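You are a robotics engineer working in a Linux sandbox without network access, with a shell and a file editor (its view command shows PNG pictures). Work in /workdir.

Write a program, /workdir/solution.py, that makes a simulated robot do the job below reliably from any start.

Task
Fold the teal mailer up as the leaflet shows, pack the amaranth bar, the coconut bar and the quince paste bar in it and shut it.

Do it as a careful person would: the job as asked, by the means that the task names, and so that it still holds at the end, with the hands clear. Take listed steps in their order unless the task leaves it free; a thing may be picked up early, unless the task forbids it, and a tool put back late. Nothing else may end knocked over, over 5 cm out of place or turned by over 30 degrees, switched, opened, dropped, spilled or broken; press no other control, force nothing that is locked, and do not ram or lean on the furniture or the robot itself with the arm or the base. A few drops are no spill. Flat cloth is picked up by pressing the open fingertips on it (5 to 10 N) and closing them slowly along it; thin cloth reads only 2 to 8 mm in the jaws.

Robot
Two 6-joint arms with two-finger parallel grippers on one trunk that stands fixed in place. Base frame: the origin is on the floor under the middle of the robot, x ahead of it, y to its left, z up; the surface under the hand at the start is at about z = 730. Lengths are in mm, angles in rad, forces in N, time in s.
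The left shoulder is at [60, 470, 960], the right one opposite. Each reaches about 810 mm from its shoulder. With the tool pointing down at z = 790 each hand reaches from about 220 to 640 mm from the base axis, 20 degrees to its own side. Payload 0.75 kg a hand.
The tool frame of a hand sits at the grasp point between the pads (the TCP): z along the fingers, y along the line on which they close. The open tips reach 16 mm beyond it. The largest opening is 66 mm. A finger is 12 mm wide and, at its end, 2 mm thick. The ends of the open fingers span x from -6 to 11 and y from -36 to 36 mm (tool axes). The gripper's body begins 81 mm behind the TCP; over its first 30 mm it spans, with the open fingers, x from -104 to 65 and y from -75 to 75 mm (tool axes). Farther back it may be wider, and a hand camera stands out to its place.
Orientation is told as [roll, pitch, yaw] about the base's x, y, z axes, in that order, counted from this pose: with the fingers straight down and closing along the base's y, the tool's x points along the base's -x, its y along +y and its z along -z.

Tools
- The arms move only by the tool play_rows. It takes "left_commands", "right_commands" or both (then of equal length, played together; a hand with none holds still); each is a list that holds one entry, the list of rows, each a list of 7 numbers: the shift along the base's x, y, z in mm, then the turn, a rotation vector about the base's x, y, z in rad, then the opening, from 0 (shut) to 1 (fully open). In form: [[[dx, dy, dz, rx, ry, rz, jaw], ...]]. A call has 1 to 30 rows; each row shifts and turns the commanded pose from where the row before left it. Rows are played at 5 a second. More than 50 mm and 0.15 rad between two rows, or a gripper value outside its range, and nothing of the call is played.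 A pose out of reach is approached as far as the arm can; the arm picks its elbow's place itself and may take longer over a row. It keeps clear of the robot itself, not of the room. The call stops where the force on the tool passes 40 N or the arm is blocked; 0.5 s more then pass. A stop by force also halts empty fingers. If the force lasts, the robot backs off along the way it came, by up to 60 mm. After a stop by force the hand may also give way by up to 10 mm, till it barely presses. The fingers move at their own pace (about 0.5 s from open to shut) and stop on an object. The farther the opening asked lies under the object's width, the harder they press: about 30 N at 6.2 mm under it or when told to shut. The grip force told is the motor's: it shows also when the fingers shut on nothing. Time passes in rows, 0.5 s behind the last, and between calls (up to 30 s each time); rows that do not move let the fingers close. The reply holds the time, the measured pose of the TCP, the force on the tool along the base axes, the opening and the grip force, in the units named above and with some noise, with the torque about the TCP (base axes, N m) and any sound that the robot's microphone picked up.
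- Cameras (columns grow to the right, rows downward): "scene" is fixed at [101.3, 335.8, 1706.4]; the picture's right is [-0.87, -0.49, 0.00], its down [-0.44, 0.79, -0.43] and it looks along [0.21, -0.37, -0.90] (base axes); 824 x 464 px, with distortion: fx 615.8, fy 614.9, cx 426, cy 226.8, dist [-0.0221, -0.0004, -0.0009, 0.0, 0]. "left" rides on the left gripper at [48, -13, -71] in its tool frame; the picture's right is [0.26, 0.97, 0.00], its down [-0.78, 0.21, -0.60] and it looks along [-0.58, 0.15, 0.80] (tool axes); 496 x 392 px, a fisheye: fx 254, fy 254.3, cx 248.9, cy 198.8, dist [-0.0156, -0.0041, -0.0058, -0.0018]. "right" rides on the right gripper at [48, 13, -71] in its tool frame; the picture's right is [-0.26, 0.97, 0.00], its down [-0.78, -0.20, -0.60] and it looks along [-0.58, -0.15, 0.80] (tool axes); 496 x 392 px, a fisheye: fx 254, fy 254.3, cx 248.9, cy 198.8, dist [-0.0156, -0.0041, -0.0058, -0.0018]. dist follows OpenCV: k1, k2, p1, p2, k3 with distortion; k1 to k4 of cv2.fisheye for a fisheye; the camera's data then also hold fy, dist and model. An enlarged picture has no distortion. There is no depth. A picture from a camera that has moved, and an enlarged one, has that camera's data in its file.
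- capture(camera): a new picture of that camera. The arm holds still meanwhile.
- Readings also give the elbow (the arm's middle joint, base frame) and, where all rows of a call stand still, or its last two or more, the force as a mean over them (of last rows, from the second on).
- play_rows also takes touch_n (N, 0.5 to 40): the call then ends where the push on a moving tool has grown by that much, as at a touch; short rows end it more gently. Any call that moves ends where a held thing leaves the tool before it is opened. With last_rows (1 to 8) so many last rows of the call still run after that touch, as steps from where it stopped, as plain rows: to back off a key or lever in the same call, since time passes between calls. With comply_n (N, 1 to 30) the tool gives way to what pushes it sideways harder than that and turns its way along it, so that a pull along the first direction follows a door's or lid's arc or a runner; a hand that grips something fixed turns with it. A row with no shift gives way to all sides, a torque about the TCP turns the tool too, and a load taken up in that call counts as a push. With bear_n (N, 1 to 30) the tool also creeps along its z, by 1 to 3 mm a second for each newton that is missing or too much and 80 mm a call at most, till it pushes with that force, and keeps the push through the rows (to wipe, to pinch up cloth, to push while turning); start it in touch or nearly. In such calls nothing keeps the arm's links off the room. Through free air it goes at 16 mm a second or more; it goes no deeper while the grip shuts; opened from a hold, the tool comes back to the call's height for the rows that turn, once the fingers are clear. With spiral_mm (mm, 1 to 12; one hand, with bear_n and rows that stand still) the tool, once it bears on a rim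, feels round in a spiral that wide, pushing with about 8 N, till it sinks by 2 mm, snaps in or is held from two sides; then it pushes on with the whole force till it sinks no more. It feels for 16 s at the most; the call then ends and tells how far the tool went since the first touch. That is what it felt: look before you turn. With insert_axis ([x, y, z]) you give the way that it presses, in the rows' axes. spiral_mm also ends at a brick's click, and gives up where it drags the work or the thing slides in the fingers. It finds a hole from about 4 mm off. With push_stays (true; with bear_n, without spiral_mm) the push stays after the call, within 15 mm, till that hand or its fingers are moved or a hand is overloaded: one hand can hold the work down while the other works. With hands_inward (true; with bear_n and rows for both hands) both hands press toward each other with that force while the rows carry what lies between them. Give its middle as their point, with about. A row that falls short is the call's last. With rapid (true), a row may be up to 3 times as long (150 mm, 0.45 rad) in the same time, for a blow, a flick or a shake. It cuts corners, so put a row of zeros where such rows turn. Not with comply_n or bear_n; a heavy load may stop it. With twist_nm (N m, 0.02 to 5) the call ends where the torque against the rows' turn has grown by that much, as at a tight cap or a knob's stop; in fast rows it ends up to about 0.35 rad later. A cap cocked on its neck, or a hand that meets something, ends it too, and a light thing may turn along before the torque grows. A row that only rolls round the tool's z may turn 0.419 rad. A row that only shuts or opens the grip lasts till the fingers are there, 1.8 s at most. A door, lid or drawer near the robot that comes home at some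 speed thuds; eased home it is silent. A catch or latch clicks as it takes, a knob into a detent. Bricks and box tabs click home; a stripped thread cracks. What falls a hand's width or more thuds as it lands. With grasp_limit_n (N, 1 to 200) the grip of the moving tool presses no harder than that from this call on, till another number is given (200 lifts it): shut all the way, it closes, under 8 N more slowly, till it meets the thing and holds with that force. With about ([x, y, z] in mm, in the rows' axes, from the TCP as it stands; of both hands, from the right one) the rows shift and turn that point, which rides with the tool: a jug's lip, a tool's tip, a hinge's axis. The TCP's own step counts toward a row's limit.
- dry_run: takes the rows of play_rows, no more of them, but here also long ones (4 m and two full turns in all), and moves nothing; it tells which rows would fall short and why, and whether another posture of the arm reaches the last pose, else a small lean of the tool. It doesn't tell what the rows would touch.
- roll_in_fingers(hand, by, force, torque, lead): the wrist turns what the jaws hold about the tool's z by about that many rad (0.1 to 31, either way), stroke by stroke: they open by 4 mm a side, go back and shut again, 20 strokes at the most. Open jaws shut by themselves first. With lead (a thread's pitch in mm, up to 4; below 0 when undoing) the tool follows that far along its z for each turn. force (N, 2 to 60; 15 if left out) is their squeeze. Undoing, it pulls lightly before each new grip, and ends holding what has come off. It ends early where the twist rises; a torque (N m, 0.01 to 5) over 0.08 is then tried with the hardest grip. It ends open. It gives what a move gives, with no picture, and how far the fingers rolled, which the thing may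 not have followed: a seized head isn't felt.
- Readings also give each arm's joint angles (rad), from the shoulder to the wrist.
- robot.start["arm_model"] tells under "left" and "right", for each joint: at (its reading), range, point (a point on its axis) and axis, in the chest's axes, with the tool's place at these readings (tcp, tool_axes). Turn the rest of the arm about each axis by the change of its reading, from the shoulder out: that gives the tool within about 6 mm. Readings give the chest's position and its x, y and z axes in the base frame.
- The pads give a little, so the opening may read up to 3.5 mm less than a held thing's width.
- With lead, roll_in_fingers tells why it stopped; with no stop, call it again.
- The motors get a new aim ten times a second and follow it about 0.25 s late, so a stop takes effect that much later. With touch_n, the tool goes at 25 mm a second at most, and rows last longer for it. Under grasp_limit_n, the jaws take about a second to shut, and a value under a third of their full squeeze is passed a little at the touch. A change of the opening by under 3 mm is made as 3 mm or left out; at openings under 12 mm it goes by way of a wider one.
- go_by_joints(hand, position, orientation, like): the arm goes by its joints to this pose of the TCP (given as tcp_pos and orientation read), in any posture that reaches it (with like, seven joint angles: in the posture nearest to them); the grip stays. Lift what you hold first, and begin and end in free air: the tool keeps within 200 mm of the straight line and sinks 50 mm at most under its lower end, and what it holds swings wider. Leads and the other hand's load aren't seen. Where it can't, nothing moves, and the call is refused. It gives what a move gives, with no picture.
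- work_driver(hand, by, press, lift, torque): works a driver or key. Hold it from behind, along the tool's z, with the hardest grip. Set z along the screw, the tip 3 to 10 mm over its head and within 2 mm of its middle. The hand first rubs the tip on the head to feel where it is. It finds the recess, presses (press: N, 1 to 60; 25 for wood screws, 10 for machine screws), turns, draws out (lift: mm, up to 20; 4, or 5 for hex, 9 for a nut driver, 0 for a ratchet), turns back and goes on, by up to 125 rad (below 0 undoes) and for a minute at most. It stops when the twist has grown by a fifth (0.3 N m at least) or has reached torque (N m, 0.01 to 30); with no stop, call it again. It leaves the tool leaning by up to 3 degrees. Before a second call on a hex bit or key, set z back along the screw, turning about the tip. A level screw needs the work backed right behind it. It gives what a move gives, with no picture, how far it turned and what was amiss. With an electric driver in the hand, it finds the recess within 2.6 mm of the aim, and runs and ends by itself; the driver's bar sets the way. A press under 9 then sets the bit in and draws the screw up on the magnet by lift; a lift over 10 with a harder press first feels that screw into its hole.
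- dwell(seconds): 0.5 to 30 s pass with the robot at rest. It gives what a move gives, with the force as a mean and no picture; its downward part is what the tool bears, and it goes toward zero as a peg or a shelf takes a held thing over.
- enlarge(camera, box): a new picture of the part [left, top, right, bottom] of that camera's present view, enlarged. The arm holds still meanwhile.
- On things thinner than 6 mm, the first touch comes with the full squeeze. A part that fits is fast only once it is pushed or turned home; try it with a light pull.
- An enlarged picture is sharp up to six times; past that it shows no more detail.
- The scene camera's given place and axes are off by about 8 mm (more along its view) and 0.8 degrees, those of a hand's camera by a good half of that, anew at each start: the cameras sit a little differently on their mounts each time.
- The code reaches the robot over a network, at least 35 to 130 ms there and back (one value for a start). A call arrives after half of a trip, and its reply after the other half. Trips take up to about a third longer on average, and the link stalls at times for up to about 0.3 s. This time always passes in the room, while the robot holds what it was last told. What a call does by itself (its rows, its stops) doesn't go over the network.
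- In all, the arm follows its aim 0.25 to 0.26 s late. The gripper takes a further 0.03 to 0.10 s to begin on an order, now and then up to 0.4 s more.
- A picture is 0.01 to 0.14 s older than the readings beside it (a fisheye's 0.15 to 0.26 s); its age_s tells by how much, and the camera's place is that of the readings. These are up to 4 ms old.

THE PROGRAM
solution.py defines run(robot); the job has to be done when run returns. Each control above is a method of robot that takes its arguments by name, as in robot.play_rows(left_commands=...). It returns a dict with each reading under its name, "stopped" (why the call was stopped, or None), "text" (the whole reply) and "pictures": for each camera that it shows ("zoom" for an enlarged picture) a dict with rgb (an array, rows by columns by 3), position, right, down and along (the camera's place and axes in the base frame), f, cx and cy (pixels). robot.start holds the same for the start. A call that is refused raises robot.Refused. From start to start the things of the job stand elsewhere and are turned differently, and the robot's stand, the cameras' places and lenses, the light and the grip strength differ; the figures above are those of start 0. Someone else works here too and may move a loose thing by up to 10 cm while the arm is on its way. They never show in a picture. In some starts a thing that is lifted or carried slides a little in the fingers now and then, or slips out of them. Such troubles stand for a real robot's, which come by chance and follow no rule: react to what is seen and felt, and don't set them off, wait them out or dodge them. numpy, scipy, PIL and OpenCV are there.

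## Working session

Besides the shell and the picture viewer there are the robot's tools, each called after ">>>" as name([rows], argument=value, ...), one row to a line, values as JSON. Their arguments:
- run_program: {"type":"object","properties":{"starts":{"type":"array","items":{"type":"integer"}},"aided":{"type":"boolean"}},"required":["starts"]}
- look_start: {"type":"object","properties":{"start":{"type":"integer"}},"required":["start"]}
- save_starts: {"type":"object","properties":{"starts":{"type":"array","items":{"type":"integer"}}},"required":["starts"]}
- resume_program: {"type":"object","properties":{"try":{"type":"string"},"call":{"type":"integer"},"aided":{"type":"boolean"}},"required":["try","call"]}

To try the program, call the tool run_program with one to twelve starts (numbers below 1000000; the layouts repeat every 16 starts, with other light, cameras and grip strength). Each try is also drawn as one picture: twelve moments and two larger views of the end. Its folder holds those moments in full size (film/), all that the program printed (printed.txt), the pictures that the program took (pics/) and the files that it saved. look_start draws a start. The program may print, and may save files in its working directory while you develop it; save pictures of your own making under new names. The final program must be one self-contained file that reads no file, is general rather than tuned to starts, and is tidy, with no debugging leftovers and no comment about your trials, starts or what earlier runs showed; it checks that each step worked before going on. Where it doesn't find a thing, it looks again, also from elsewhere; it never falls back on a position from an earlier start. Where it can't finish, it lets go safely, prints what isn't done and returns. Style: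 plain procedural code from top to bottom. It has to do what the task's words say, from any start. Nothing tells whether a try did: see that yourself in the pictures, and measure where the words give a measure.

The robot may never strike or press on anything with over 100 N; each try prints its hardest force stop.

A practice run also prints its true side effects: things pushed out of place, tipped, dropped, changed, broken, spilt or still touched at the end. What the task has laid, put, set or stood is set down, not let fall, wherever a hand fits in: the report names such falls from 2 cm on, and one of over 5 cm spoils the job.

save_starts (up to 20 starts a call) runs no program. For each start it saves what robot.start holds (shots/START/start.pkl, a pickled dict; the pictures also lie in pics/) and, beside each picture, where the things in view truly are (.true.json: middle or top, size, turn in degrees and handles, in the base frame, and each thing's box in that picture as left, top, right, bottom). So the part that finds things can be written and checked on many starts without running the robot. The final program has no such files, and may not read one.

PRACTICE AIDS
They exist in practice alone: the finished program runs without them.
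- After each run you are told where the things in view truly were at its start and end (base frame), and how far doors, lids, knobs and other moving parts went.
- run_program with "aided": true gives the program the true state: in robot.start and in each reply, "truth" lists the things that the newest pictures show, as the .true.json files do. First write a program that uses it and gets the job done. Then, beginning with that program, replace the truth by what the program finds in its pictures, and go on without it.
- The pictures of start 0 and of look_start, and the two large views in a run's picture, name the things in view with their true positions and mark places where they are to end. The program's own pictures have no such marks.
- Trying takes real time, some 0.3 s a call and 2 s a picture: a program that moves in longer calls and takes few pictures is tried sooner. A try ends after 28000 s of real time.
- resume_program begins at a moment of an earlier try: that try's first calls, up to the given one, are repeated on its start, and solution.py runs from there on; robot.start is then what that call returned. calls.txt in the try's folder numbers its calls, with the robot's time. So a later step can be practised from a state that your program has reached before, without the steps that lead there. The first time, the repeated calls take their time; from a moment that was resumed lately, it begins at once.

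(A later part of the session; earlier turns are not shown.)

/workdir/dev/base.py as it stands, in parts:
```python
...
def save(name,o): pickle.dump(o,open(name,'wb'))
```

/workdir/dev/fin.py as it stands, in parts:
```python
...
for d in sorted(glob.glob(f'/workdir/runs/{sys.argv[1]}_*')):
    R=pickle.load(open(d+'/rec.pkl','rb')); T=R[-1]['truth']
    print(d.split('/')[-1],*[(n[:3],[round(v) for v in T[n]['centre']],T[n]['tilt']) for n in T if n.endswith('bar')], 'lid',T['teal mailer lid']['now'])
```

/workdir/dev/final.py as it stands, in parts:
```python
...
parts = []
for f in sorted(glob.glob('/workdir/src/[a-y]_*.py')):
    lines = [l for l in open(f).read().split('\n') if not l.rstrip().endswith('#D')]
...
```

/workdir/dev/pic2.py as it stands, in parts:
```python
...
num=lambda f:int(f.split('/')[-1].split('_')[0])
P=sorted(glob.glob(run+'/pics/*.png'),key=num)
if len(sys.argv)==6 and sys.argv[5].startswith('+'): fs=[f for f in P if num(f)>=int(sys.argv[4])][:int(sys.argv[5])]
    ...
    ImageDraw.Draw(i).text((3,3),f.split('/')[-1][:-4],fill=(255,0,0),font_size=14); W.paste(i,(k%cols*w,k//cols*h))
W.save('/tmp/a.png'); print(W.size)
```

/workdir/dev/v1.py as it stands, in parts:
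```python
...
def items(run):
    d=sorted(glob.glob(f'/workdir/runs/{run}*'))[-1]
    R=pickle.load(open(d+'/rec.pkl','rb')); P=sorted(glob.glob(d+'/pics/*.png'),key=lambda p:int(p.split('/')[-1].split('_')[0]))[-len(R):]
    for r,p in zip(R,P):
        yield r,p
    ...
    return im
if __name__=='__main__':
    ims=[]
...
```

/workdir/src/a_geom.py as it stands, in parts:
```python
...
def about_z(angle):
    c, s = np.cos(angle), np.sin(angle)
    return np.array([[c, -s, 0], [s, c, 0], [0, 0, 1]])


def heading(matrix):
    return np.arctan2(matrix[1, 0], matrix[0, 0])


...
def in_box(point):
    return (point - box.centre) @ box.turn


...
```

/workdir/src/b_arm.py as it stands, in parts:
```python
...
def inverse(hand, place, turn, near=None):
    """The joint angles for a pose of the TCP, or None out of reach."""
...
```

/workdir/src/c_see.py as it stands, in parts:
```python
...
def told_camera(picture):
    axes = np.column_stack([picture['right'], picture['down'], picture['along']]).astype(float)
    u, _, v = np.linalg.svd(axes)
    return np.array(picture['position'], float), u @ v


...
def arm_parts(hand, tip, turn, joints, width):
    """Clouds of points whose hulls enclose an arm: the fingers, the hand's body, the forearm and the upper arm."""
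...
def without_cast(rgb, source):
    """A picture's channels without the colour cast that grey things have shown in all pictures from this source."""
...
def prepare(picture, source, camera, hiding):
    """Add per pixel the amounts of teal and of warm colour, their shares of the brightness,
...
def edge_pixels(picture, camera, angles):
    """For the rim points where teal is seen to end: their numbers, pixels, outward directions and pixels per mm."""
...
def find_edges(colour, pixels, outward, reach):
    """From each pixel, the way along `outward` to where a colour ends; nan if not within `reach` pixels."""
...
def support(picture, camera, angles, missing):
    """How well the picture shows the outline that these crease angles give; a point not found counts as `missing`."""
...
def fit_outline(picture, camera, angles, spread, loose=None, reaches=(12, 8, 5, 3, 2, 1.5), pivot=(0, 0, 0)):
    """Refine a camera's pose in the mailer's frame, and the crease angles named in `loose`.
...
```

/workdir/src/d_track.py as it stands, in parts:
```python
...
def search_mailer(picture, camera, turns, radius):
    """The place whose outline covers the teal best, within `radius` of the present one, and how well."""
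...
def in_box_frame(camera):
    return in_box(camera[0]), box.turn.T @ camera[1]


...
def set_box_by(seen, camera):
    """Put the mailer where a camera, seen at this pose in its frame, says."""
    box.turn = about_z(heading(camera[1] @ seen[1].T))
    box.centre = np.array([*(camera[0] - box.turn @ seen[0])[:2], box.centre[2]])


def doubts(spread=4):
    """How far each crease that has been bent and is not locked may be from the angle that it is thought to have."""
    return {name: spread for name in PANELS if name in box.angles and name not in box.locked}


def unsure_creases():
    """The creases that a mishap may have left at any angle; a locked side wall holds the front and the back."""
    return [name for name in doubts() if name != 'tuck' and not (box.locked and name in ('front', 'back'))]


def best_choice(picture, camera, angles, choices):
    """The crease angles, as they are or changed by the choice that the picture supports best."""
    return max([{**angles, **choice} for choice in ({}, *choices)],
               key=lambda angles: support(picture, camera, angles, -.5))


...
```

>>> resume_program(try="083_start211", call=499, aided=true)

```text
start 211: the program crashed; ended at 1093 s after 3 calls; force stops 0; side effects: gift box left side is still touched; picture: runs/084_start211/film.png
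truly, at the start (base frame, mm): teal mailer middle [348.0, -111.0, 731.0], turned -68.0 degrees; amaranth bar middle [469.0, 162.0, 738.0], turned -83.0 degrees; teal mailer inside top [352.0, -110.0, 733.0], turned -68.0 degrees; coconut bar middle [371.0, 143.0, 738.0], turned 134.0 degrees; quince paste bar middle [570.0, 153.0, 738.0], turned 21.0 degrees; teal mailer left lid wing middle [462.0, 36.0, 731.0], turned to 0.0 degrees (shut 90.0, open 0.0); teal mailer left inner wall middle [281.0, 54.0, 731.0], turned to -0.0 degrees (shut 90.0, open 0.0); teal mailer left back ear middle [383.0, 14.0, 731.0], turned to 0.0 degrees (shut 90.0, open 0.0); teal mailer left wall top middle [293.0, 24.0, 731.0], turned to -0.0 degrees (shut 90.0, open 0.0); teal mailer front wall middle [274.0, -142.0, 731.0], turned to 0.0 degrees (shut 90.0, open 0.0); teal mailer right front ear middle [314.0, -236.0, 731.0], turned to -0.0 degrees (shut 90.0, open 0.0); teal mailer left outer wall middle [306.0, -6.0, 731.0], turned to -0.0 degrees (shut 90.0, open 0.0); teal mailer right outer wall middle [391.0, -216.0, 731.0], turned to -0.0 degrees (shut 90.0, open 0.0); teal mailer back wall middle [424.0, -80.0, 731.0], turned to -0.0 degrees (shut 90.0, open 0.0); teal mailer left front ear middle [236.0, -46.0, 731.0], turned to -0.0 degrees (shut 90.0, open 0.0); teal mailer right wall top middle [404.0, -246.0, 731.0], turned to -0.0 degrees (shut 90.0, open 0.0)
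truly, at the end (base frame, mm): teal mailer middle [378.0, -36.0, 731.0], turned -89.0 degrees; amaranth bar middle [376.0, -43.0, 757.0], turned -90.0 degrees; teal mailer inside top [382.0, -36.0, 733.0], turned -89.0 degrees; coconut bar middle [376.0, -42.0, 773.0], turned 91.0 degrees; quince paste bar middle [375.0, -42.0, 741.0], turned -89.0 degrees; teal mailer left wall top middle [377.0, 43.0, 791.0], turned to 83.4 degrees (shut 90.0, open 0.0); teal mailer left outer wall middle [377.0, 47.0, 761.0], turned to 90.4 degrees (shut 90.0, open 0.0); teal mailer left inner wall middle [378.0, 40.0, 763.0], turned to 95.9 degrees (shut 90.0, open 0.0); teal mailer lid middle [468.0, -35.0, 824.0], turned to -46.9 degrees (shut 90.0, open 0.0); teal mailer right lid wing middle [454.0, -104.0, 840.0], turned to 98.1 degrees (shut 90.0, open 0.0); teal mailer left lid wing middle [452.0, 34.0, 840.0], turned to 98.1 degrees (shut 90.0, open 0.0); teal mailer tuck flap middle [491.0, -35.0, 880.0], turned to 77.1 degrees (shut 90.0, open 0.0); teal mailer back wall middle [430.0, -36.0, 761.0], turned to 89.3 degrees (shut 90.0, open 0.0); teal mailer front wall middle [327.0, -37.0, 761.0], turned to 89.3 degrees (shut 90.0, open 0.0); teal mailer right back ear middle [409.0, -116.0, 760.0], turned to 89.4 degrees (shut 90.0, open 0.0); teal mailer right wall top middle [380.0, -116.0, 791.0], turned to 81.6 degrees (shut 90.0, open 0.0)
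truly, parts that move: teal mailer left lid wing turns from 90 (shut) to 0 (open) degrees: 0 at the start, 0 to 163.9 on the way, 98.1 at the end; teal mailer left inner wall turns from 90 (shut) to 0 (open) degrees: -0 at the start, -0 to 109.4 on the way, 95.9 at the end; teal mailer left back ear turns from 90 (shut) to 0 (open) degrees: 0 at the start, -7.2 to 151.3 on the way, 90.4 at the end; teal mailer left wall top turns from 90 (shut) to 0 (open) degrees: -0 at the start, -0.7 to 93.1 on the way, 83.4 at the end; teal mailer front wall turns from 90 (shut) to 0 (open) degrees: 0 at the start, 0 to 139.8 on the way, 89.3 at the end; teal mailer right front ear turns from 90 (shut) to 0 (open) degrees: -0 at the start, -10.3 to 142.1 on the way, 89.4 at the end; teal mailer left outer wall turns from 90 (shut) to 0 (open) degrees: -0 at the start, -0.1 to 90.5 on the way, 90.4 at the end; teal mailer right outer wall turns from 90 (shut) to 0 (open) degrees: -0 at the start, -0 to 90.5 on the way, 89.6 at the end
left_tcp_pos [367.0, 58.6, 791.1]
left_orientation [-0.005, 0.911, 1.536]
left_ft_force [1.7, 1.7, 13.4]
left_width 47.2
right_tcp_pos [518.8, -85.2, 801.8]
right_ft_force [-7.2, -3.4, 2.9]
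 [378. -36. 731.] -89.0 0 None
Traceback (most recent call last):
  File "solution.py", line 10, in run
    if 'mailer' in n: print(n[12:], np.round(t['centre']), t.get('yaw'), t.get('tilt'), t.get('now'))
                                             ~^^^^^^^^^^
KeyError: 'centre'
```

>>> resume_program(try="083_start211", call=500, aided=true)

```text
start 211: the program crashed; ended at 1099 s after 3 calls; force stops 0; side effects: gift box lid is still touched; picture: runs/085_start211/film.png
truly, at the start (base frame, mm): teal mailer middle [348.0, -111.0, 731.0], turned -68.0 degrees; amaranth bar middle [469.0, 162.0, 738.0], turned -83.0 degrees; teal mailer inside top [352.0, -110.0, 733.0], turned -68.0 degrees; coconut bar middle [371.0, 143.0, 738.0], turned 134.0 degrees; quince paste bar middle [570.0, 153.0, 738.0], turned 21.0 degrees; teal mailer left lid wing middle [462.0, 36.0, 731.0], turned to 0.0 degrees (shut 90.0, open 0.0); teal mailer left inner wall middle [281.0, 54.0, 731.0], turned to -0.0 degrees (shut 90.0, open 0.0); teal mailer left back ear middle [383.0, 14.0, 731.0], turned to 0.0 degrees (shut 90.0, open 0.0); teal mailer left wall top middle [293.0, 24.0, 731.0], turned to -0.0 degrees (shut 90.0, open 0.0); teal mailer front wall middle [274.0, -142.0, 731.0], turned to 0.0 degrees (shut 90.0, open 0.0); teal mailer right front ear middle [314.0, -236.0, 731.0], turned to -0.0 degrees (shut 90.0, open 0.0); teal mailer left outer wall middle [306.0, -6.0, 731.0], turned to -0.0 degrees (shut 90.0, open 0.0); teal mailer right outer wall middle [391.0, -216.0, 731.0], turned to -0.0 degrees (shut 90.0, open 0.0); teal mailer back wall middle [424.0, -80.0, 731.0], turned to -0.0 degrees (shut 90.0, open 0.0); teal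 mailer left front ear middle [236.0, -46.0, 731.0], turned to -0.0 degrees (shut 90.0, open 0.0); teal mailer right wall top middle [404.0, -246.0, 731.0], turned to -0.0 degrees (shut 90.0, open 0.0)
truly, at the end (base frame, mm): teal mailer middle [320.0, -35.0, 731.0], turned -105.0 degrees; amaranth bar middle [323.0, -42.0, 757.0], turned -100.0 degrees; teal mailer inside top [324.0, -36.0, 733.0], turned -105.0 degrees; coconut bar middle [323.0, -41.0, 773.0], turned 82.0 degrees; quince paste bar middle [320.0, -41.0, 741.0], turned -100.0 degrees; teal mailer left outer wall middle [341.0, 46.0, 761.0], turned to 89.6 degrees (shut 90.0, open 0.0); teal mailer left wall top middle [341.0, 42.0, 791.0], turned to 83.3 degrees (shut 90.0, open 0.0); teal mailer lid middle [358.0, -45.0, 839.0], turned to 11.9 degrees (shut 90.0, open 0.0); teal mailer left inner wall middle [340.0, 39.0, 763.0], turned to 95.9 degrees (shut 90.0, open 0.0); teal mailer right lid wing middle [320.0, -107.0, 834.0], turned to 97.8 degrees (shut 90.0, open 0.0); teal mailer left lid wing middle [355.0, 27.0, 834.0], turned to 97.8 degrees (shut 90.0, open 0.0); teal mailer back wall middle [369.0, -48.0, 761.0], turned to 91.3 degrees (shut 90.0, open 0.0); teal mailer right wall top middle [300.0, -113.0, 791.0], turned to 81.6 degrees (shut 90.0, open 0.0); teal mailer right inner wall middle [301.0, -109.0, 763.0], turned to 97.6 degrees (shut 90.0, open 0.0); teal mailer tuck flap middle [322.0, -36.0, 887.0], turned to 77.1 degrees (shut 90.0, open 0.0); teal mailer right outer wall middle [299.0, -116.0, 761.0], turned to 89.6 degrees (shut 90.0, open 0.0)
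truly, parts that move: teal mailer left lid wing turns from 90 (shut) to 0 (open) degrees: 0 at the start, 0 to 98.1 on the way, 97.8 at the end; teal mailer left inner wall turns from 90 (shut) to 0 (open) degrees: -0 at the start, -0 to 95.9 on the way, 95.9 at the end; teal mailer left back ear turns from 90 (shut) to 0 (open) degrees: 0 at the start, 0 to 0 on the way, 0 at the end; teal mailer left wall top turns from 90 (shut) to 0 (open) degrees: -0 at the start, -0 to 83.4 on the way, 83.3 at the end; teal mailer front wall turns from 90 (shut) to 0 (open) degrees: 0 at the start, 0 to 89.3 on the way, 89.3 at the end; teal mailer right front ear turns from 90 (shut) to 0 (open) degrees: -0 at the start, -0 to -0 on the way, -0 at the end; teal mailer left outer wall turns from 90 (shut) to 0 (open) degrees: -0 at the start, -0 to 90.4 on the way, 89.6 at the end; teal mailer right outer wall turns from 90 (shut) to 0 (open) degrees: -0 at the start, -0 to 89.6 on the way, 89.6 at the end
left_tcp_pos [360.2, 63.6, 775.0]
left_orientation [0.007, 0.878, 1.528]
left_ft_force [0.4, -0.3, 0.8]
left_width 47.6
right_tcp_pos [367.6, -87.5, 824.3]
right_ft_force [3.0, 0.4, 2.1]
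 [320. -35. 731.] -105.0 0 None
Traceback (most recent call last):
  File "solution.py", line 10, in run
    if 'mailer' in n: print(n[12:], np.round(t['centre']), t.get('yaw'), t.get('tilt'), t.get('now'))
                                             ~^^^^^^^^^^
KeyError: 'centre'
```

```bash
cd /workdir; cat > dev/fitview.py <<'EOF'
# usage: fitview.py RUN n [n...] : draw predicted edges (green found / red not) for hand pictures of a dev run, with true angles
import sys,glob,pickle,json
import numpy as np, cv2
from PIL import Image
src=''.join(''.join(l for l in open(f) if not l.rstrip().endswith('#D'))+'\n' for f in sorted(glob.glob('/workdir/src/[a-y]_*.py')))
exec(src)
SHORT = {'back wall': 'back', 'front wall': 'front', 'lid': 'lid', 'tuck flap': 'tuck'}
for _h in SIDE:
    for _c, _d in (('outer wall', 'outer'), ('wall top', 'top'), ('inner wall', 'inner'), ('front ear', 'front ear'), ('back ear', 'back ear'), ('lid wing', 'wing')): SHORT[_h + ' ' + _c] = _h + ' ' + _d
def load(runname,n):
    run=sorted(glob.glob(f'/workdir/runs/{runname}*'))[-1]
    R=pickle.load(open(run+'/rec.pkl','rb')); P=sorted(glob.glob(run+'/pics/*.png'),key=lambda f:int(f.split('/')[-1].split('_')[0])); P=P[len(P)-len(R):]
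    world.casts={}
    for r,p in zip(R,P):
        if r['n']==n: break
    for r2,p2 in list(zip(R,P))[::6]:
        if r2['cam']==r['cam']: without_cast(np.array(Image.open(p2).convert('RGB')),r['cam'])
    pic=json.load(open(p[:-4]+'.json')); pic['rgb']=np.array(Image.open(p).convert('RGB'))
    vars(box).update(r['box'])
    hiding=[]
    for h in SIDE:
        tip,turn=r['tips'][h]
        hiding+=arm_parts(h,tip,turn,inverse(h,tip-turn@TIP,turn),r['jaws'][h]*66)[:4 if h==r['cam'] else None]
    prepare(pic,r['cam'],r['pose'],hiding)
    true={SHORT[k[12:]]: t['now'] for k, t in r['truth'].items() if 'now' in t and k[12:] in SHORT}
    return pic,r,true
def draw(pic,seen,angles,z=2):
    chosen,pixels,outward,scale=edge_pixels(pic,seen,angles)
    ways=find_edges(pic['teal'],pixels,outward,np.clip(1.5*scale,2.5,45))
    im=cv2.resize(pic['rgb'],None,fx=z,fy=z,interpolation=cv2.INTER_CUBIC)
    for p,w in zip(pixels,ways): cv2.circle(im,tuple(np.round((p+.5)*z-.5).astype(int).tolist()),2,(255,0,0) if np.isnan(w) else (255,255,0),-1)
    return im
if __name__=='__main__':
    ims=[]
    for a in sys.argv[1:]:
        runname,n=a.split(':')
        pic,r,true=load(runname,int(n))
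        tip=in_box(r['tips'][r['cam']][0])
        seen,angles,f,s=fit_outline(pic,in_box_frame(r['pose']),{**box.angles,**true},(4,4,2,.012,.012,.025),doubts(),pivot=tip)
        print(a,f,round(s,2),np.round(seen[0]-in_box_frame(r['pose'])[0],1),{k:round(angles[k]-v) for k,v in true.items() if abs(angles.get(k,0)-v)>2})
        ims.append(draw(pic,seen,angles))
    Image.fromarray(np.hstack(ims)).save('/tmp/a.png')
EOF
python3 dev/fitview.py 082_start189:627 082_start177:669; sed -n '/STEP 22/,$p' runs/082_start189/log.txt | cut -c1-160 | head -30
```

```text
082_start189:627 98 0.98 [-1.8  1.6  0.7] {}
082_start177:669 112 0.84 [-0.4 -1.2  0.6] {}
STEP 22 shut the lid
[613 t=1192]  look l 118 0.94 [ 2 -1  1] (371,-38,-89,t0)  | err 
[616 t=1196]   holding Ltop=86 (371,-38,-89,t0) tip [-79   4  65] miss [-2  0  1] F [ 0  0 21] w 48.1
[618 t=1199]  look r 102 0.95 [ 1  4 -1] (371,-38,-89,t0)  | err 
[621 t=1208]   tipped lid=68 (371,-38,-89,t0) tip [ 39 -13  87] miss [-1  4  3] F [0 2 3] w 0.0
[624 t=1211]  look r 193 0.96 [-1 -1  1] (371,-38,-89,t0) back=91 LBear=91 lid=28 | err 
[627 t=1217]  look r 64 0.63 [-3  4  2] (371,-38,-89,t0)  | err lid=-5
[627 t=1217]  look r 63 0.58 [4 5 6] (371,-38,-89,t0)  | err 
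[627 t=1217]  look r 65 0.65 [-5  5  3] (371,-38,-89,t0)  | err lid=-7
[630 t=1224]   lid, lag [ 1. -1. -1.] LBear=90 lid=38 tuck=86 (371,-39,-89,t0) tip [  9  -6 123] miss [-1  1  1] F [-3  4  0] w 42.9
[632 t=1227]   lid, lag [ 2. -0. -1.] lid=47 tuck=91 (372,-38,-89,t0) tip [  8 -13 113] miss [-2  1  2] F [-4  4  0] w 40.0
[634 t=1229]   lid, lag [ 2.  0. -2.] lid=55 tuck=102 (374,-38,-89,t0) tip [  8 -18 102] miss [-3  0  3] F [-4  3  0] w 32.5
[636 t=1231]   lid, lag [ 1. -3. -6.] lid=59 tuck=99 (376,-38,-89,t0) tip [  9 -21  96] miss [-4  3  8] F [ 1  0 11] w 33.0
[638 t=1233]   lid, lag [  3.  -6. -13.] front=90 lid=60 tuck=100 (376,-38,-89,t0) tip [  7 -22  93] miss [-6  8 18] F [ 6 -1 20] w 34.6
[638 t=1233] AMISS shut the lid | something is in the way of the lid | at ['shut_lid']
  TEXT 642 stopped in row 8 (right hand): the held thing left the tool; the commanded pose is now the measured one
[657 t=1274]  look l 151 0.96 [1 2 0] (376,-38,-89,t0) lid=28 tuck=75 | err 
[661 t=1278]   holding Ltop=85 (376,-38,-89,t0) tip [-79   3  65] miss [-2  0  0] F [ 2  3 20] w 45.0
[664 t=1284]  look r 99 0.99 [0 1 0] (376,-38,-89,t0)  | err 
[667 t=1288]   lid, lag [ 1.  0. -2.] lid=37 tuck=83 (376,-38,-89,t0) tip [  9 -10 122] miss [-1  0  2] F [-6  5  0] w 45.0
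[669 t=1291]   lid, lag [ 1.  0. -2.] lid=43 tuck=100 (376,-38,-89,t0) tip [  9 -14 112] miss [-2  0  3] F [-3  4  1] w 39.5
[671 t=1293]   lid, lag [ 1.  1. -2.] lid=50 tuck=115 (376,-38,-89,t0) tip [  9 -18 103] miss [-2 -2  4] F [-4  2  1] w 32.0
[673 t=1295]   lid, lag [1. 1. 0.] lid=60 tuck=116 (376,-38,-89,t0) tip [  9 -23  91] miss [-3 -2  3] F [ 0 -2  5] w 32.5
[675 t=1297]   lid, lag [1. 0. 2.] lid=69 tuck=116 (376,-38,-89,t0) tip [  9 -27  79] miss [-4 -2  2] F [ 0 -2  5] w 32.2
[677 t=1300]   lid, lag [-0. -0.  1.] lid=73 tuck=115 (376,-38,-89,t0) tip [ 10 -29  70] miss [-3 -1  1] F [-1 -1  3] w 33.5
[679 t=1303]   lid, lag [-1. -6. -1.] lid=74 tuck=102 (376,-38,-89,t0) tip [ 11 -38  71] miss [-2  4  3] F [ 5 -3  3] w 59.0
[681 t=1305]   lid, lag [-2. -2. -0.] lid=84 tuck=95 (376,-38,-89,t0) tip [ 12 -43  61] miss [0 4 2] F [-1  3  4] w 59.0
[683 t=1306]   lid, lag [-2. -0.  0.] lid=91 tuck=88 (376,-38,-89,t0) tip [ 12 -45  52] miss [0 4 2] F [1 2 4] w 59.0
[685 t=1307]   down  (376,-38,-89,t0) tip [ 12 -46  52] miss [0 3 2] F [-2  4 17] w 59.5
[686 t=1307]   holding Ltop=85 (376,-38,-89,t0) tip [-82   3  63] miss [-4 -1 -2] F [ 0  0 20] w 45.0
```

View /tmp/a.png

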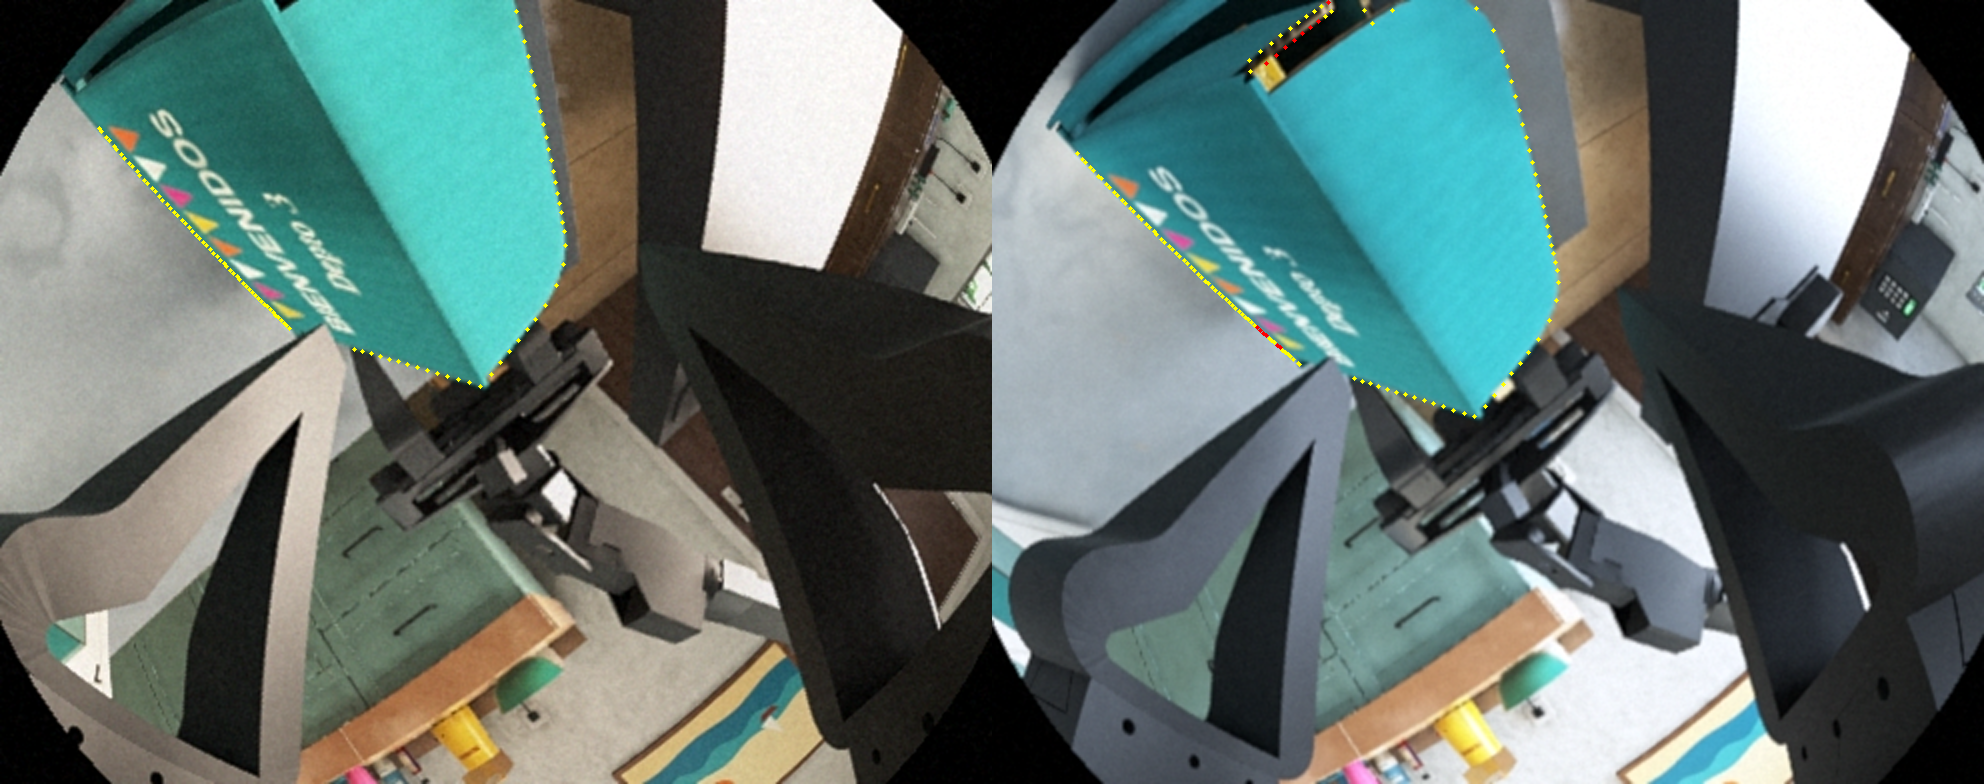

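```bash
cd /workdir; cat > /tmp/t.py <<'EOF'
import sys; sys.argv=['x']
exec(open('/workdir/dev/fitview.py').read().replace("if __name__=='__main__':","if 0:"))
pic,r,true=load('082_start189',627)
tip=in_box(r['tips']['right'][0]); cam=in_box_frame(r['pose'])
print({k:round(v) for k,v in box.angles.items()}); print({k:round(v) for k,v in true.items()})
def fit(seen,angles,**k): return fit_outline(pic,seen,angles,(4,4,2,.012,.012,.025),doubts(),pivot=tip,**k)
def show(tag,f): print(tag,f[2],round(f[3],2),np.round(f[0][0]-cam[0],1),{k:round(f[1][k]-v) for k,v in true.items() if abs(f[1].get(k,0)-v)>2})
f=fit(cam,box.angles); show('plain',f); ims=[draw(pic,cam,box.angles),draw(pic,*f[:2])]
a=best_choice(pic,*f[:2],[{'lid':a} for a in range(0,91,3)]); show('choice',fit(cam,a))
show('small',fit(cam,box.angles,reaches=(5,3,2,1.5)))
for d in ((0,4,0),(0,-4,0),(4,0,0),(-4,0,0),(0,0,3),(0,0,-3)): show(d,fit((cam[0]+d,cam[1]),box.angles))
Image.fromarray(np.hstack(ims)).save('/tmp/a.png')
EOF
python3 /tmp/t.py
```

```text
{'tuck': 74, 'back': 91, 'front': 90, 'lid': 28, 'right back ear': 90, 'right front ear': 90, 'left back ear': 90, 'left front ear': 90, 'left inner': 98, 'left outer': 90, 'left top': 81, 'right inner': 98, 'right outer': 90, 'right top': 81, 'right wing': 96, 'left wing': 96}
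{'front': 89, 'right front ear': 89, 'left inner': 94, 'left front ear': 91, 'right outer': 90, 'left outer': 90, 'left top': 85, 'back': 91, 'right top': 82, 'right back ear': 90, 'left back ear': 91, 'right inner': 98, 'right wing': 98, 'lid': 28, 'left wing': 96, 'tuck': 74}
plain 98 0.98 [-1.7  1.4  0.8] {'left inner': 4, 'left top': -4}
choice 98 0.98 [-1.8  1.3  0.7] {'left inner': 4, 'left top': -4}
small 98 0.98 [-1.6  1.4  0.8] {'left inner': 4, 'left top': -4}
(0, 4, 0) 64 0.63 [-2.5  6.1  2. ] {'left inner': 4, 'left top': -4, 'lid': -3, 'tuck': 4}
(0, -4, 0) 97 0.98 [-1.4  0.1  0.9] {'left inner': 4, 'left top': -4}
(4, 0, 0) 99 0.98 [0.4 1.1 1. ] {'left inner': 4, 'left top': -4}
(-4, 0, 0) 64 0.64 [-4.5  4.3  1.7] {'left inner': 4, 'left top': -4, 'lid': -5, 'tuck': 4}
(0, 0, 3) 99 0.99 [-0.4  1.7  2.2] {'left inner': 4, 'left top': -4}
(0, 0, -3) 60 0.59 [-3.3  3.7 -0.1] {'left inner': 4, 'left top': -4, 'lid': -5, 'tuck': 6}
```

View /tmp/a.png

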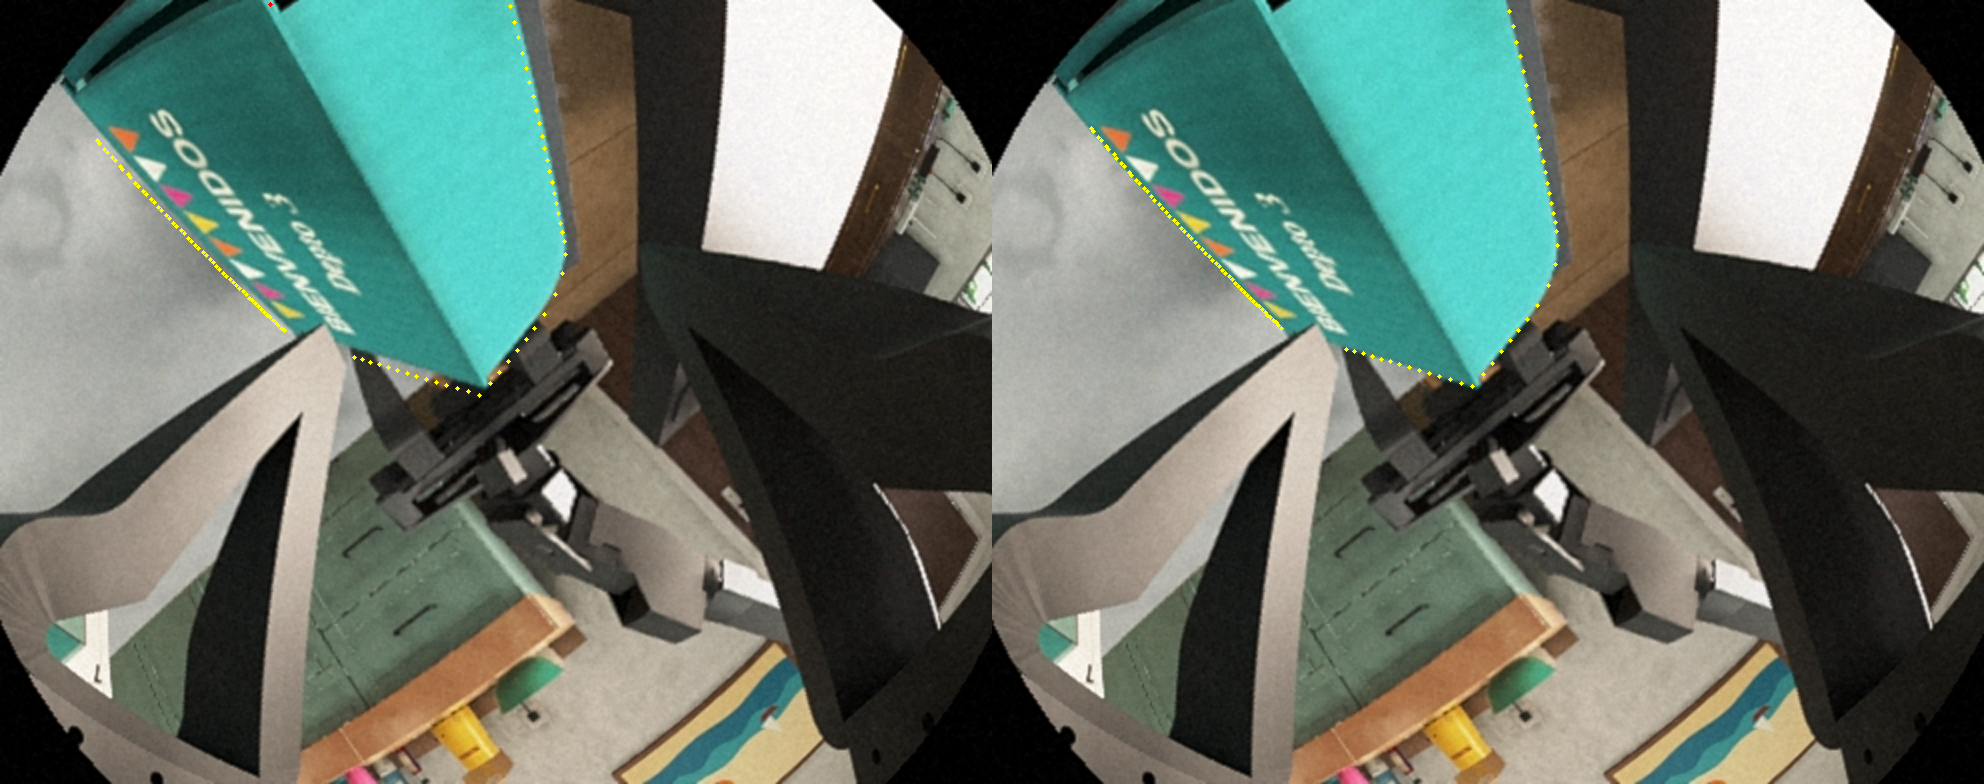

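```bash
cd /workdir; nproc; cat > /tmp/t.py <<'EOF'
import sys; sys.argv=['x']
exec(open('/workdir/dev/fitview.py').read().replace("if __name__=='__main__':","if 0:"))
from multiprocessing import Pool
cv2.setNumThreads(1)
def job(a):
    pic,r,true=load(*a); out=[]
    tip=in_box(r['tips']['right'][0]); cam0=in_box_frame(r['pose'])
    def fit(seen,angles,**k): return fit_outline(pic,seen,angles,(4,4,2,.012,.012,.025),doubts(),pivot=tip,**k)
    ref=fit(cam0,{**box.angles,**true},reaches=(5,3,2,1.5))
    rng=np.random.default_rng(1)
    for i in range(10):
        cam=(ref[0][0]+rng.normal(0,2.5,3),ref[0][1])
        A=fit(cam,box.angles); B=fit(cam,box.angles,reaches=(4,3,2,1.5))
        C=[fit((cam[0]+d,cam[1]),box.angles,reaches=(4,3,2,1.5)) for d in ((0,5,0),(0,-5,0))]
        out.append([f[3] for f in (A,B,*C)])
    return a,ref[3],np.array(out)
with Pool(4) as p:
    for a,ref,o in p.map(job,[('082_start189',627),('082_start177',669),('082_start174',625),('082_start181',608),('082_start188',573),('082_start43',591),('082_start182',586),('082_start185',638)]):
        print(a,round(ref,2),'fail wide',(o[:,0]<.75).sum(),'+narrow',(o[:,:2].max(1)<.75).sum(),'+shifts',(o.max(1)<.75).sum(), np.round(np.sort(o[:,0])[:4],2))
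EOF
OMP_NUM_THREADS=1 python3 /tmp/t.py
```

```text
2
('082_start189', 627) 0.98 fail wide 9 +narrow 1 +shifts 0 [0.64 0.64 0.64 0.65]
('082_start177', 669) 0.84 fail wide 5 +narrow 2 +shifts 0 [0.4  0.41 0.42 0.6 ]
('082_start174', 625) 0.92 fail wide 1 +narrow 1 +shifts 0 [0.4 0.9 0.9 0.9]
('082_start181', 608) 0.9 fail wide 0 +narrow 0 +shifts 0 [0.9  0.9  0.91 0.91]
('082_start188', 573) 0.99 fail wide 4 +narrow 1 +shifts 0 [0.65 0.65 0.65 0.67]
('082_start43', 591) 0.92 fail wide 1 +narrow 1 +shifts 0 [0.5  0.91 0.92 0.92]
('082_start182', 586) 0.96 fail wide 0 +narrow 0 +shifts 0 [0.93 0.93 0.93 0.95]
('082_start185', 638) 0.95 fail wide 0 +narrow 0 +shifts 0 [0.84 0.88 0.89 0.89]
```

```bash
cd /workdir; for d in runs/07[5-9]_* runs/08[0-2]_*; do [ -f $d/log.txt ] || continue; python3 - $d <<'EOF'
import sys,re
d=sys.argv[1]; t=open(d+'/log.txt').read()
if 'STEP 22' in t:
    L=t[t.index('STEP 22'):].split('\n')
    h=[l for l in L if 'holding' in l]; tp=[l for l in L if 'tipped' in l]
    f=lambda l:re.sub(r'\s+',' ',' '.join(re.findall(r'lid=\S+|\(.*?\)|tip \[.*?\]|F \[.*?\]',l)))
    if h and tp: print(d[5:],f(h[0]),'|',f(tp[0]),'|',re.findall(r'tip \[.*?\]',h[-1])[0],len(h), sum('AMISS' in l for l in L))
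EOF
done | tail -70
```

```text
077_start64 (388,-27,-88,t0) tip [-80 10 61] F [ 2 3 20] | lid=71 (388,-27,-88,t0) tip [ 41 -16 86] F [0 2 3] | tip [-80  10  61] 1 1
080_start64 (388,-27,-88,t0) tip [-77 7 65] F [-1 1 24] | lid=69 (388,-28,-88,t0) tip [ 41 -16 87] F [1 1 3] | tip [-75   5  65] 2 0
081_start161 (377,-36,-90,t1) tip [-75 5 64] F [ 5 4 18] | lid=57 (376,-35,-90,t0) tip [40 -5 98] F [ 2 6 12] | tip [-78   2  64] 3 1
081_start162 (376,-38,-89,t0) tip [-76 5 65] F [ 3 3 20] | lid=70 (376,-38,-90,t0) tip [ 39 -14 86] F [-1 2 3] | tip [-75   2  65] 2 0
081_start163 (380,-39,-89,t0) tip [-77 10 67] F [ 1 2 19] | lid=68 (380,-39,-89,t0) tip [ 39 -15 88] F [1 3 3] | tip [-74   4  66] 2 0
081_start167 (376,-42,-90,t0) tip [-78 8 66] F [ 3 3 21] | lid=71 (376,-42,-90,t0) tip [ 41 -15 85] F [0 3 4] | tip [-78   6  65] 2 0
081_start168 (378,-31,-90,t0) tip [-79 5 65] F [-1 1 21] | lid=69 (378,-31,-90,t0) tip [ 40 -16 87] F [1 3 3] | tip [-75   4  64] 2 0
081_start169 (376,-33,-90,t0) tip [-77 8 65] F [ 4 3 22] | lid=69 (376,-33,-90,t0) tip [ 40 -14 86] F [0 3 3] | tip [-77   5  65] 2 0
081_start170 (374,-34,-89,t0) tip [-78 3 65] F [ 1 0 21] | lid=72 (374,-34,-89,t0) tip [ 41 -16 84] F [0 4 2] | tip [-78   6  65] 2 0
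081_start174 (374,-27,-88,t1) tip [-75 6 64] F [ 3 0 21] | lid=54 (374,-26,-88,t0) tip [ 39 -3 103] F [ 2 7 14] | tip [-78   3  66] 5 5
081_start41 (379,-35,-89,t0) tip [-77 5 65] F [ 2 4 22] | lid=71 (379,-35,-89,t0) tip [ 40 -16 84] F [-1 3 3] | tip [-72   1  65] 2 0
081_start43 (384,-31,-90,t2) tip [-75 3 64] F [ 6 4 18] | lid=2 (345,-4,-120,t0) tip [ 43 -12 83] F [2 4 2] | tip [-75   3  64] 1 5
081_start45 (371,-31,-89,t0) tip [-78 6 65] F [-2 0 20] | lid=69 (371,-31,-89,t0) tip [ 41 -15 86] F [0 3 3] | tip [-78   6  65] 2 0
081_start64 (386,-31,-89,t0) tip [-77 6 66] F [ 0 2 22] | lid=70 (386,-31,-89,t0) tip [ 40 -15 86] F [0 2 4] | tip [-72   5  65] 2 0
082_start163 (379,-34,-89,t0) tip [-77 3 67] F [ 0 3 24] | lid=70 (379,-34,-89,t0) tip [ 41 -14 85] F [-1 2 3] | tip [-76  -2  66] 2 0
082_start174 (372,-31,-88,t0) tip [-79 4 66] F [ 0 2 24] | lid=69 (372,-31,-88,t0) tip [ 40 -13 87] F [1 3 3] | tip [-77   3  66] 2 0
082_start177 (382,-33,-90,t0) tip [-78 4 66] F [-2 1 22] | lid=69 (382,-33,-90,t0) tip [ 39 -14 86] F [1 3 3] | tip [-78   4  66] 2 0
082_start180 (376,-36,-90,t0) tip [-79 6 65] F [ 0 0 20] | lid=70 (376,-36,-89,t0) tip [ 41 -14 85] F [0 3 2] | tip [-79   7  65] 2 0
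082_start181 (374,-36,-89,t0) tip [-78 4 66] F [ 3 4 22] | lid=70 (374,-36,-89,t0) tip [ 40 -16 85] F [0 2 3] | tip [-79   1  64] 2 0
082_start182 (380,-31,-89,t0) tip [-79 5 65] F [ 2 3 22] | lid=71 (380,-31,-89,t0) tip [ 40 -14 85] F [0 3 3] | tip [-76   2  63] 2 0
082_start185 (377,-35,-90,t0) tip [-78 3 65] F [ 2 2 23] | lid=70 (377,-35,-90,t0) tip [ 40 -15 86] F [1 3 3] | tip [-75  -1  65] 2 0
082_start187 (379,-30,-90,t0) tip [-77 4 65] F [ 2 1 20] | lid=70 (379,-30,-90,t0) tip [ 39 -16 85] F [-1 3 3] | tip [-74   2  65] 2 0
082_start188 (380,-32,-89,t0) tip [-79 4 65] F [ 1 1 21] | lid=71 (380,-32,-89,t0) tip [ 40 -17 85] F [0 3 3] | tip [-79   4  65] 2 0
082_start189 (371,-38,-89,t0) tip [-79 4 65] F [ 0 0 21] | lid=68 (371,-38,-89,t0) tip [ 39 -13 87] F [0 2 3] | tip [-82   3  63] 3 1
082_start191 (377,-35,-89,t0) tip [-79 4 65] F [ 2 1 21] | lid=70 (377,-35,-89,t0) tip [ 41 -15 86] F [0 2 3] | tip [-81   5  63] 2 0
082_start43 (383,-30,-90,t0) tip [-79 6 66] F [ 2 3 24] | lid=72 (383,-30,-90,t0) tip [ 42 -17 83] F [-1 2 3] | tip [-80   6  63] 2 0
```

```bash
cd /workdir; cat > /tmp/t.py <<'EOF'
import sys; sys.argv=['x']
exec(open('/workdir/dev/fitview.py').read().replace("if __name__=='__main__':","if 0:"))
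def pic_of(run,name):
    p=json.load(open(f'/workdir/runs/{run}/pics/{name}.json')); p['rgb']=np.array(Image.open(f'/workdir/runs/{run}/pics/{name}.png').convert('RGB')); return p
ims=[]
for run,pairs in (('083_start211',[('565_scene','566_zoom'),('600_scene','601_zoom'),('620_scene','621_zoom')]),('083_start201',[('612_scene','613_zoom')])):
    world.casts={}
    box.centre=np.array([378,-36,731.5]); box.turn=about_z(FACING); box.angles={**OPEN_BOX,'lid':29,'tuck':77,'front':89,'back':90,'left wing':97,'right wing':97}
    box.locked={n for n in box.angles if n.startswith(('left','right')) and 'wing' not in n}
    for a,b in pairs:
        sc=pic_of(run,a); cam=told_camera(sc); prepare(sc,'scene',cam,[]); z=prepare(pic_of(run,b),'scene',cam,[])
        box.centre,box.turn,q=search_mailer(sc,cam,np.radians(np.arange(-30,31,3)),130)
        print(run,a,np.round(box.centre),round(np.degrees(heading(box.turn))),round(q,2))
        seen=in_box_frame(cam)
        seen,angles,f,s=fit_outline(z,seen,box.angles,(6,6,.01,1e-5,1e-5,.05),doubts())
        print('  fit',f,round(s,2),{k:round(angles[k]) for k in doubts()})
        for name in unsure_creases():
            marks={angle:support(z,seen,{**angles,name:angle},0)-.3*abs(angle-angles[name]) for angle in (angles[name],*range(-50,111,5))}
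            marks[angles[name]]+=10
            if name=='lid': print('  ',{round(k):round(v) for k,v in marks.items()})
            angles[name]=box.angles[name]=max(marks,key=marks.get)
        print('  ->',{k:round(box.angles[k]) for k in doubts()})
        set_box_by(seen,cam); print('  ',np.round(box.centre),round(np.degrees(heading(box.turn))))
        ims.append(draw(z,seen,angles,1))
Image.fromarray(np.vstack([np.hstack(ims[:2]),np.hstack(ims[2:])])).save('/tmp/a.png')
EOF
python3 /tmp/t.py
```

```text
083_start211 565_scene [328. -24. 732.] -105 0.93
  fit 162 0.77 {'front': 89, 'back': 83, 'lid': 26, 'tuck': 77, 'left wing': 100, 'right wing': 97}
   {26: 190, -50: 88, -45: 91, -40: 92, -35: 94, -30: 94, -25: 95, -20: 96, -15: 98, -10: 105, -5: 101, 0: 103, 5: 105, 10: 112, 15: 113, 20: 121, 25: 182, 30: 177, 35: 178, 40: 176, 45: 171, 50: 125, 55: 138, 60: 115, 65: 79, 70: 79, 75: 77, 80: 76, 85: 122, 90: 127, 95: 139, 100: 122, 105: 120, 110: 119}
  -> {'front': 89, 'back': 90, 'lid': 26, 'tuck': 77, 'left wing': 100, 'right wing': 97}
   [319. -20. 732.] -105
083_start211 600_scene [392. -28. 732.] -90 0.77
  fit 132 0.66 {'front': 84, 'back': 82, 'lid': 20, 'tuck': 76, 'left wing': 98, 'right wing': 95}
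   {20: 156, -50: 75, -45: 77, -40: 78, -35: 80, -30: 81, -25: 82, -20: 84, -15: 86, -10: 89, -5: 107, 0: 98, 5: 100, 10: 102, 15: 112, 25: 114, 30: 119, 35: 117, 40: 114, 45: 107, 50: 105, 55: 102, 60: 63, 65: 53, 70: 52, 75: 54, 80: 93, 85: 102, 90: 94, 95: 61, 100: 53, 105: 78, 110: 77}
  -> {'front': 89, 'back': 90, 'lid': 20, 'tuck': 77, 'left wing': 98, 'right wing': 95}
   [376. -29. 732.] -90
083_start211 620_scene [388. -28. 732.] -90 0.78
  fit 137 0.73 {'front': 86, 'back': 85, 'lid': 15, 'tuck': 76, 'left wing': 98, 'right wing': 89}
   {15: 152, -50: 77, -45: 80, -40: 80, -35: 81, -30: 84, -25: 85, -20: 89, -15: 93, -10: 119, -5: 103, 0: 101, 5: 102, 10: 116, 20: 115, 25: 101, 30: 96, 35: 96, 40: 89, 45: 88, 50: 99, 55: 45, 60: 57, 65: 39, 70: 28, 75: 27, 80: 27, 85: 74, 90: 88, 95: 93, 100: 70, 105: 67, 110: 66}
  -> {'front': 89, 'back': 90, 'lid': 15, 'tuck': 77, 'left wing': 98, 'right wing': 89}
   [374. -30. 732.] -90
083_start201 612_scene [364. -12. 732.] -114 0.85
  fit 102 0.6 {'front': 82, 'back': 83, 'lid': 27, 'tuck': 76, 'left wing': 97, 'right wing': 98}
   {27: 161, -50: 73, -45: 74, -40: 75, -35: 78, -30: 82, -25: 81, -20: 81, -15: 83, -10: 86, -5: 94, 0: 91, 5: 100, 10: 98, 15: 103, 20: 115, 25: 118, 30: 168, 35: 158, 40: 152, 45: 148, 50: 146, 55: 146, 60: 120, 65: 91, 70: 91, 75: 70, 80: 114, 85: 113, 90: 105, 95: 77, 100: 77, 105: 102, 110: 100}
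  -> {'front': 89, 'back': 90, 'lid': 30, 'tuck': 77, 'left wing': 97, 'right wing': 98}
   [357. -12. 732.] -112
```

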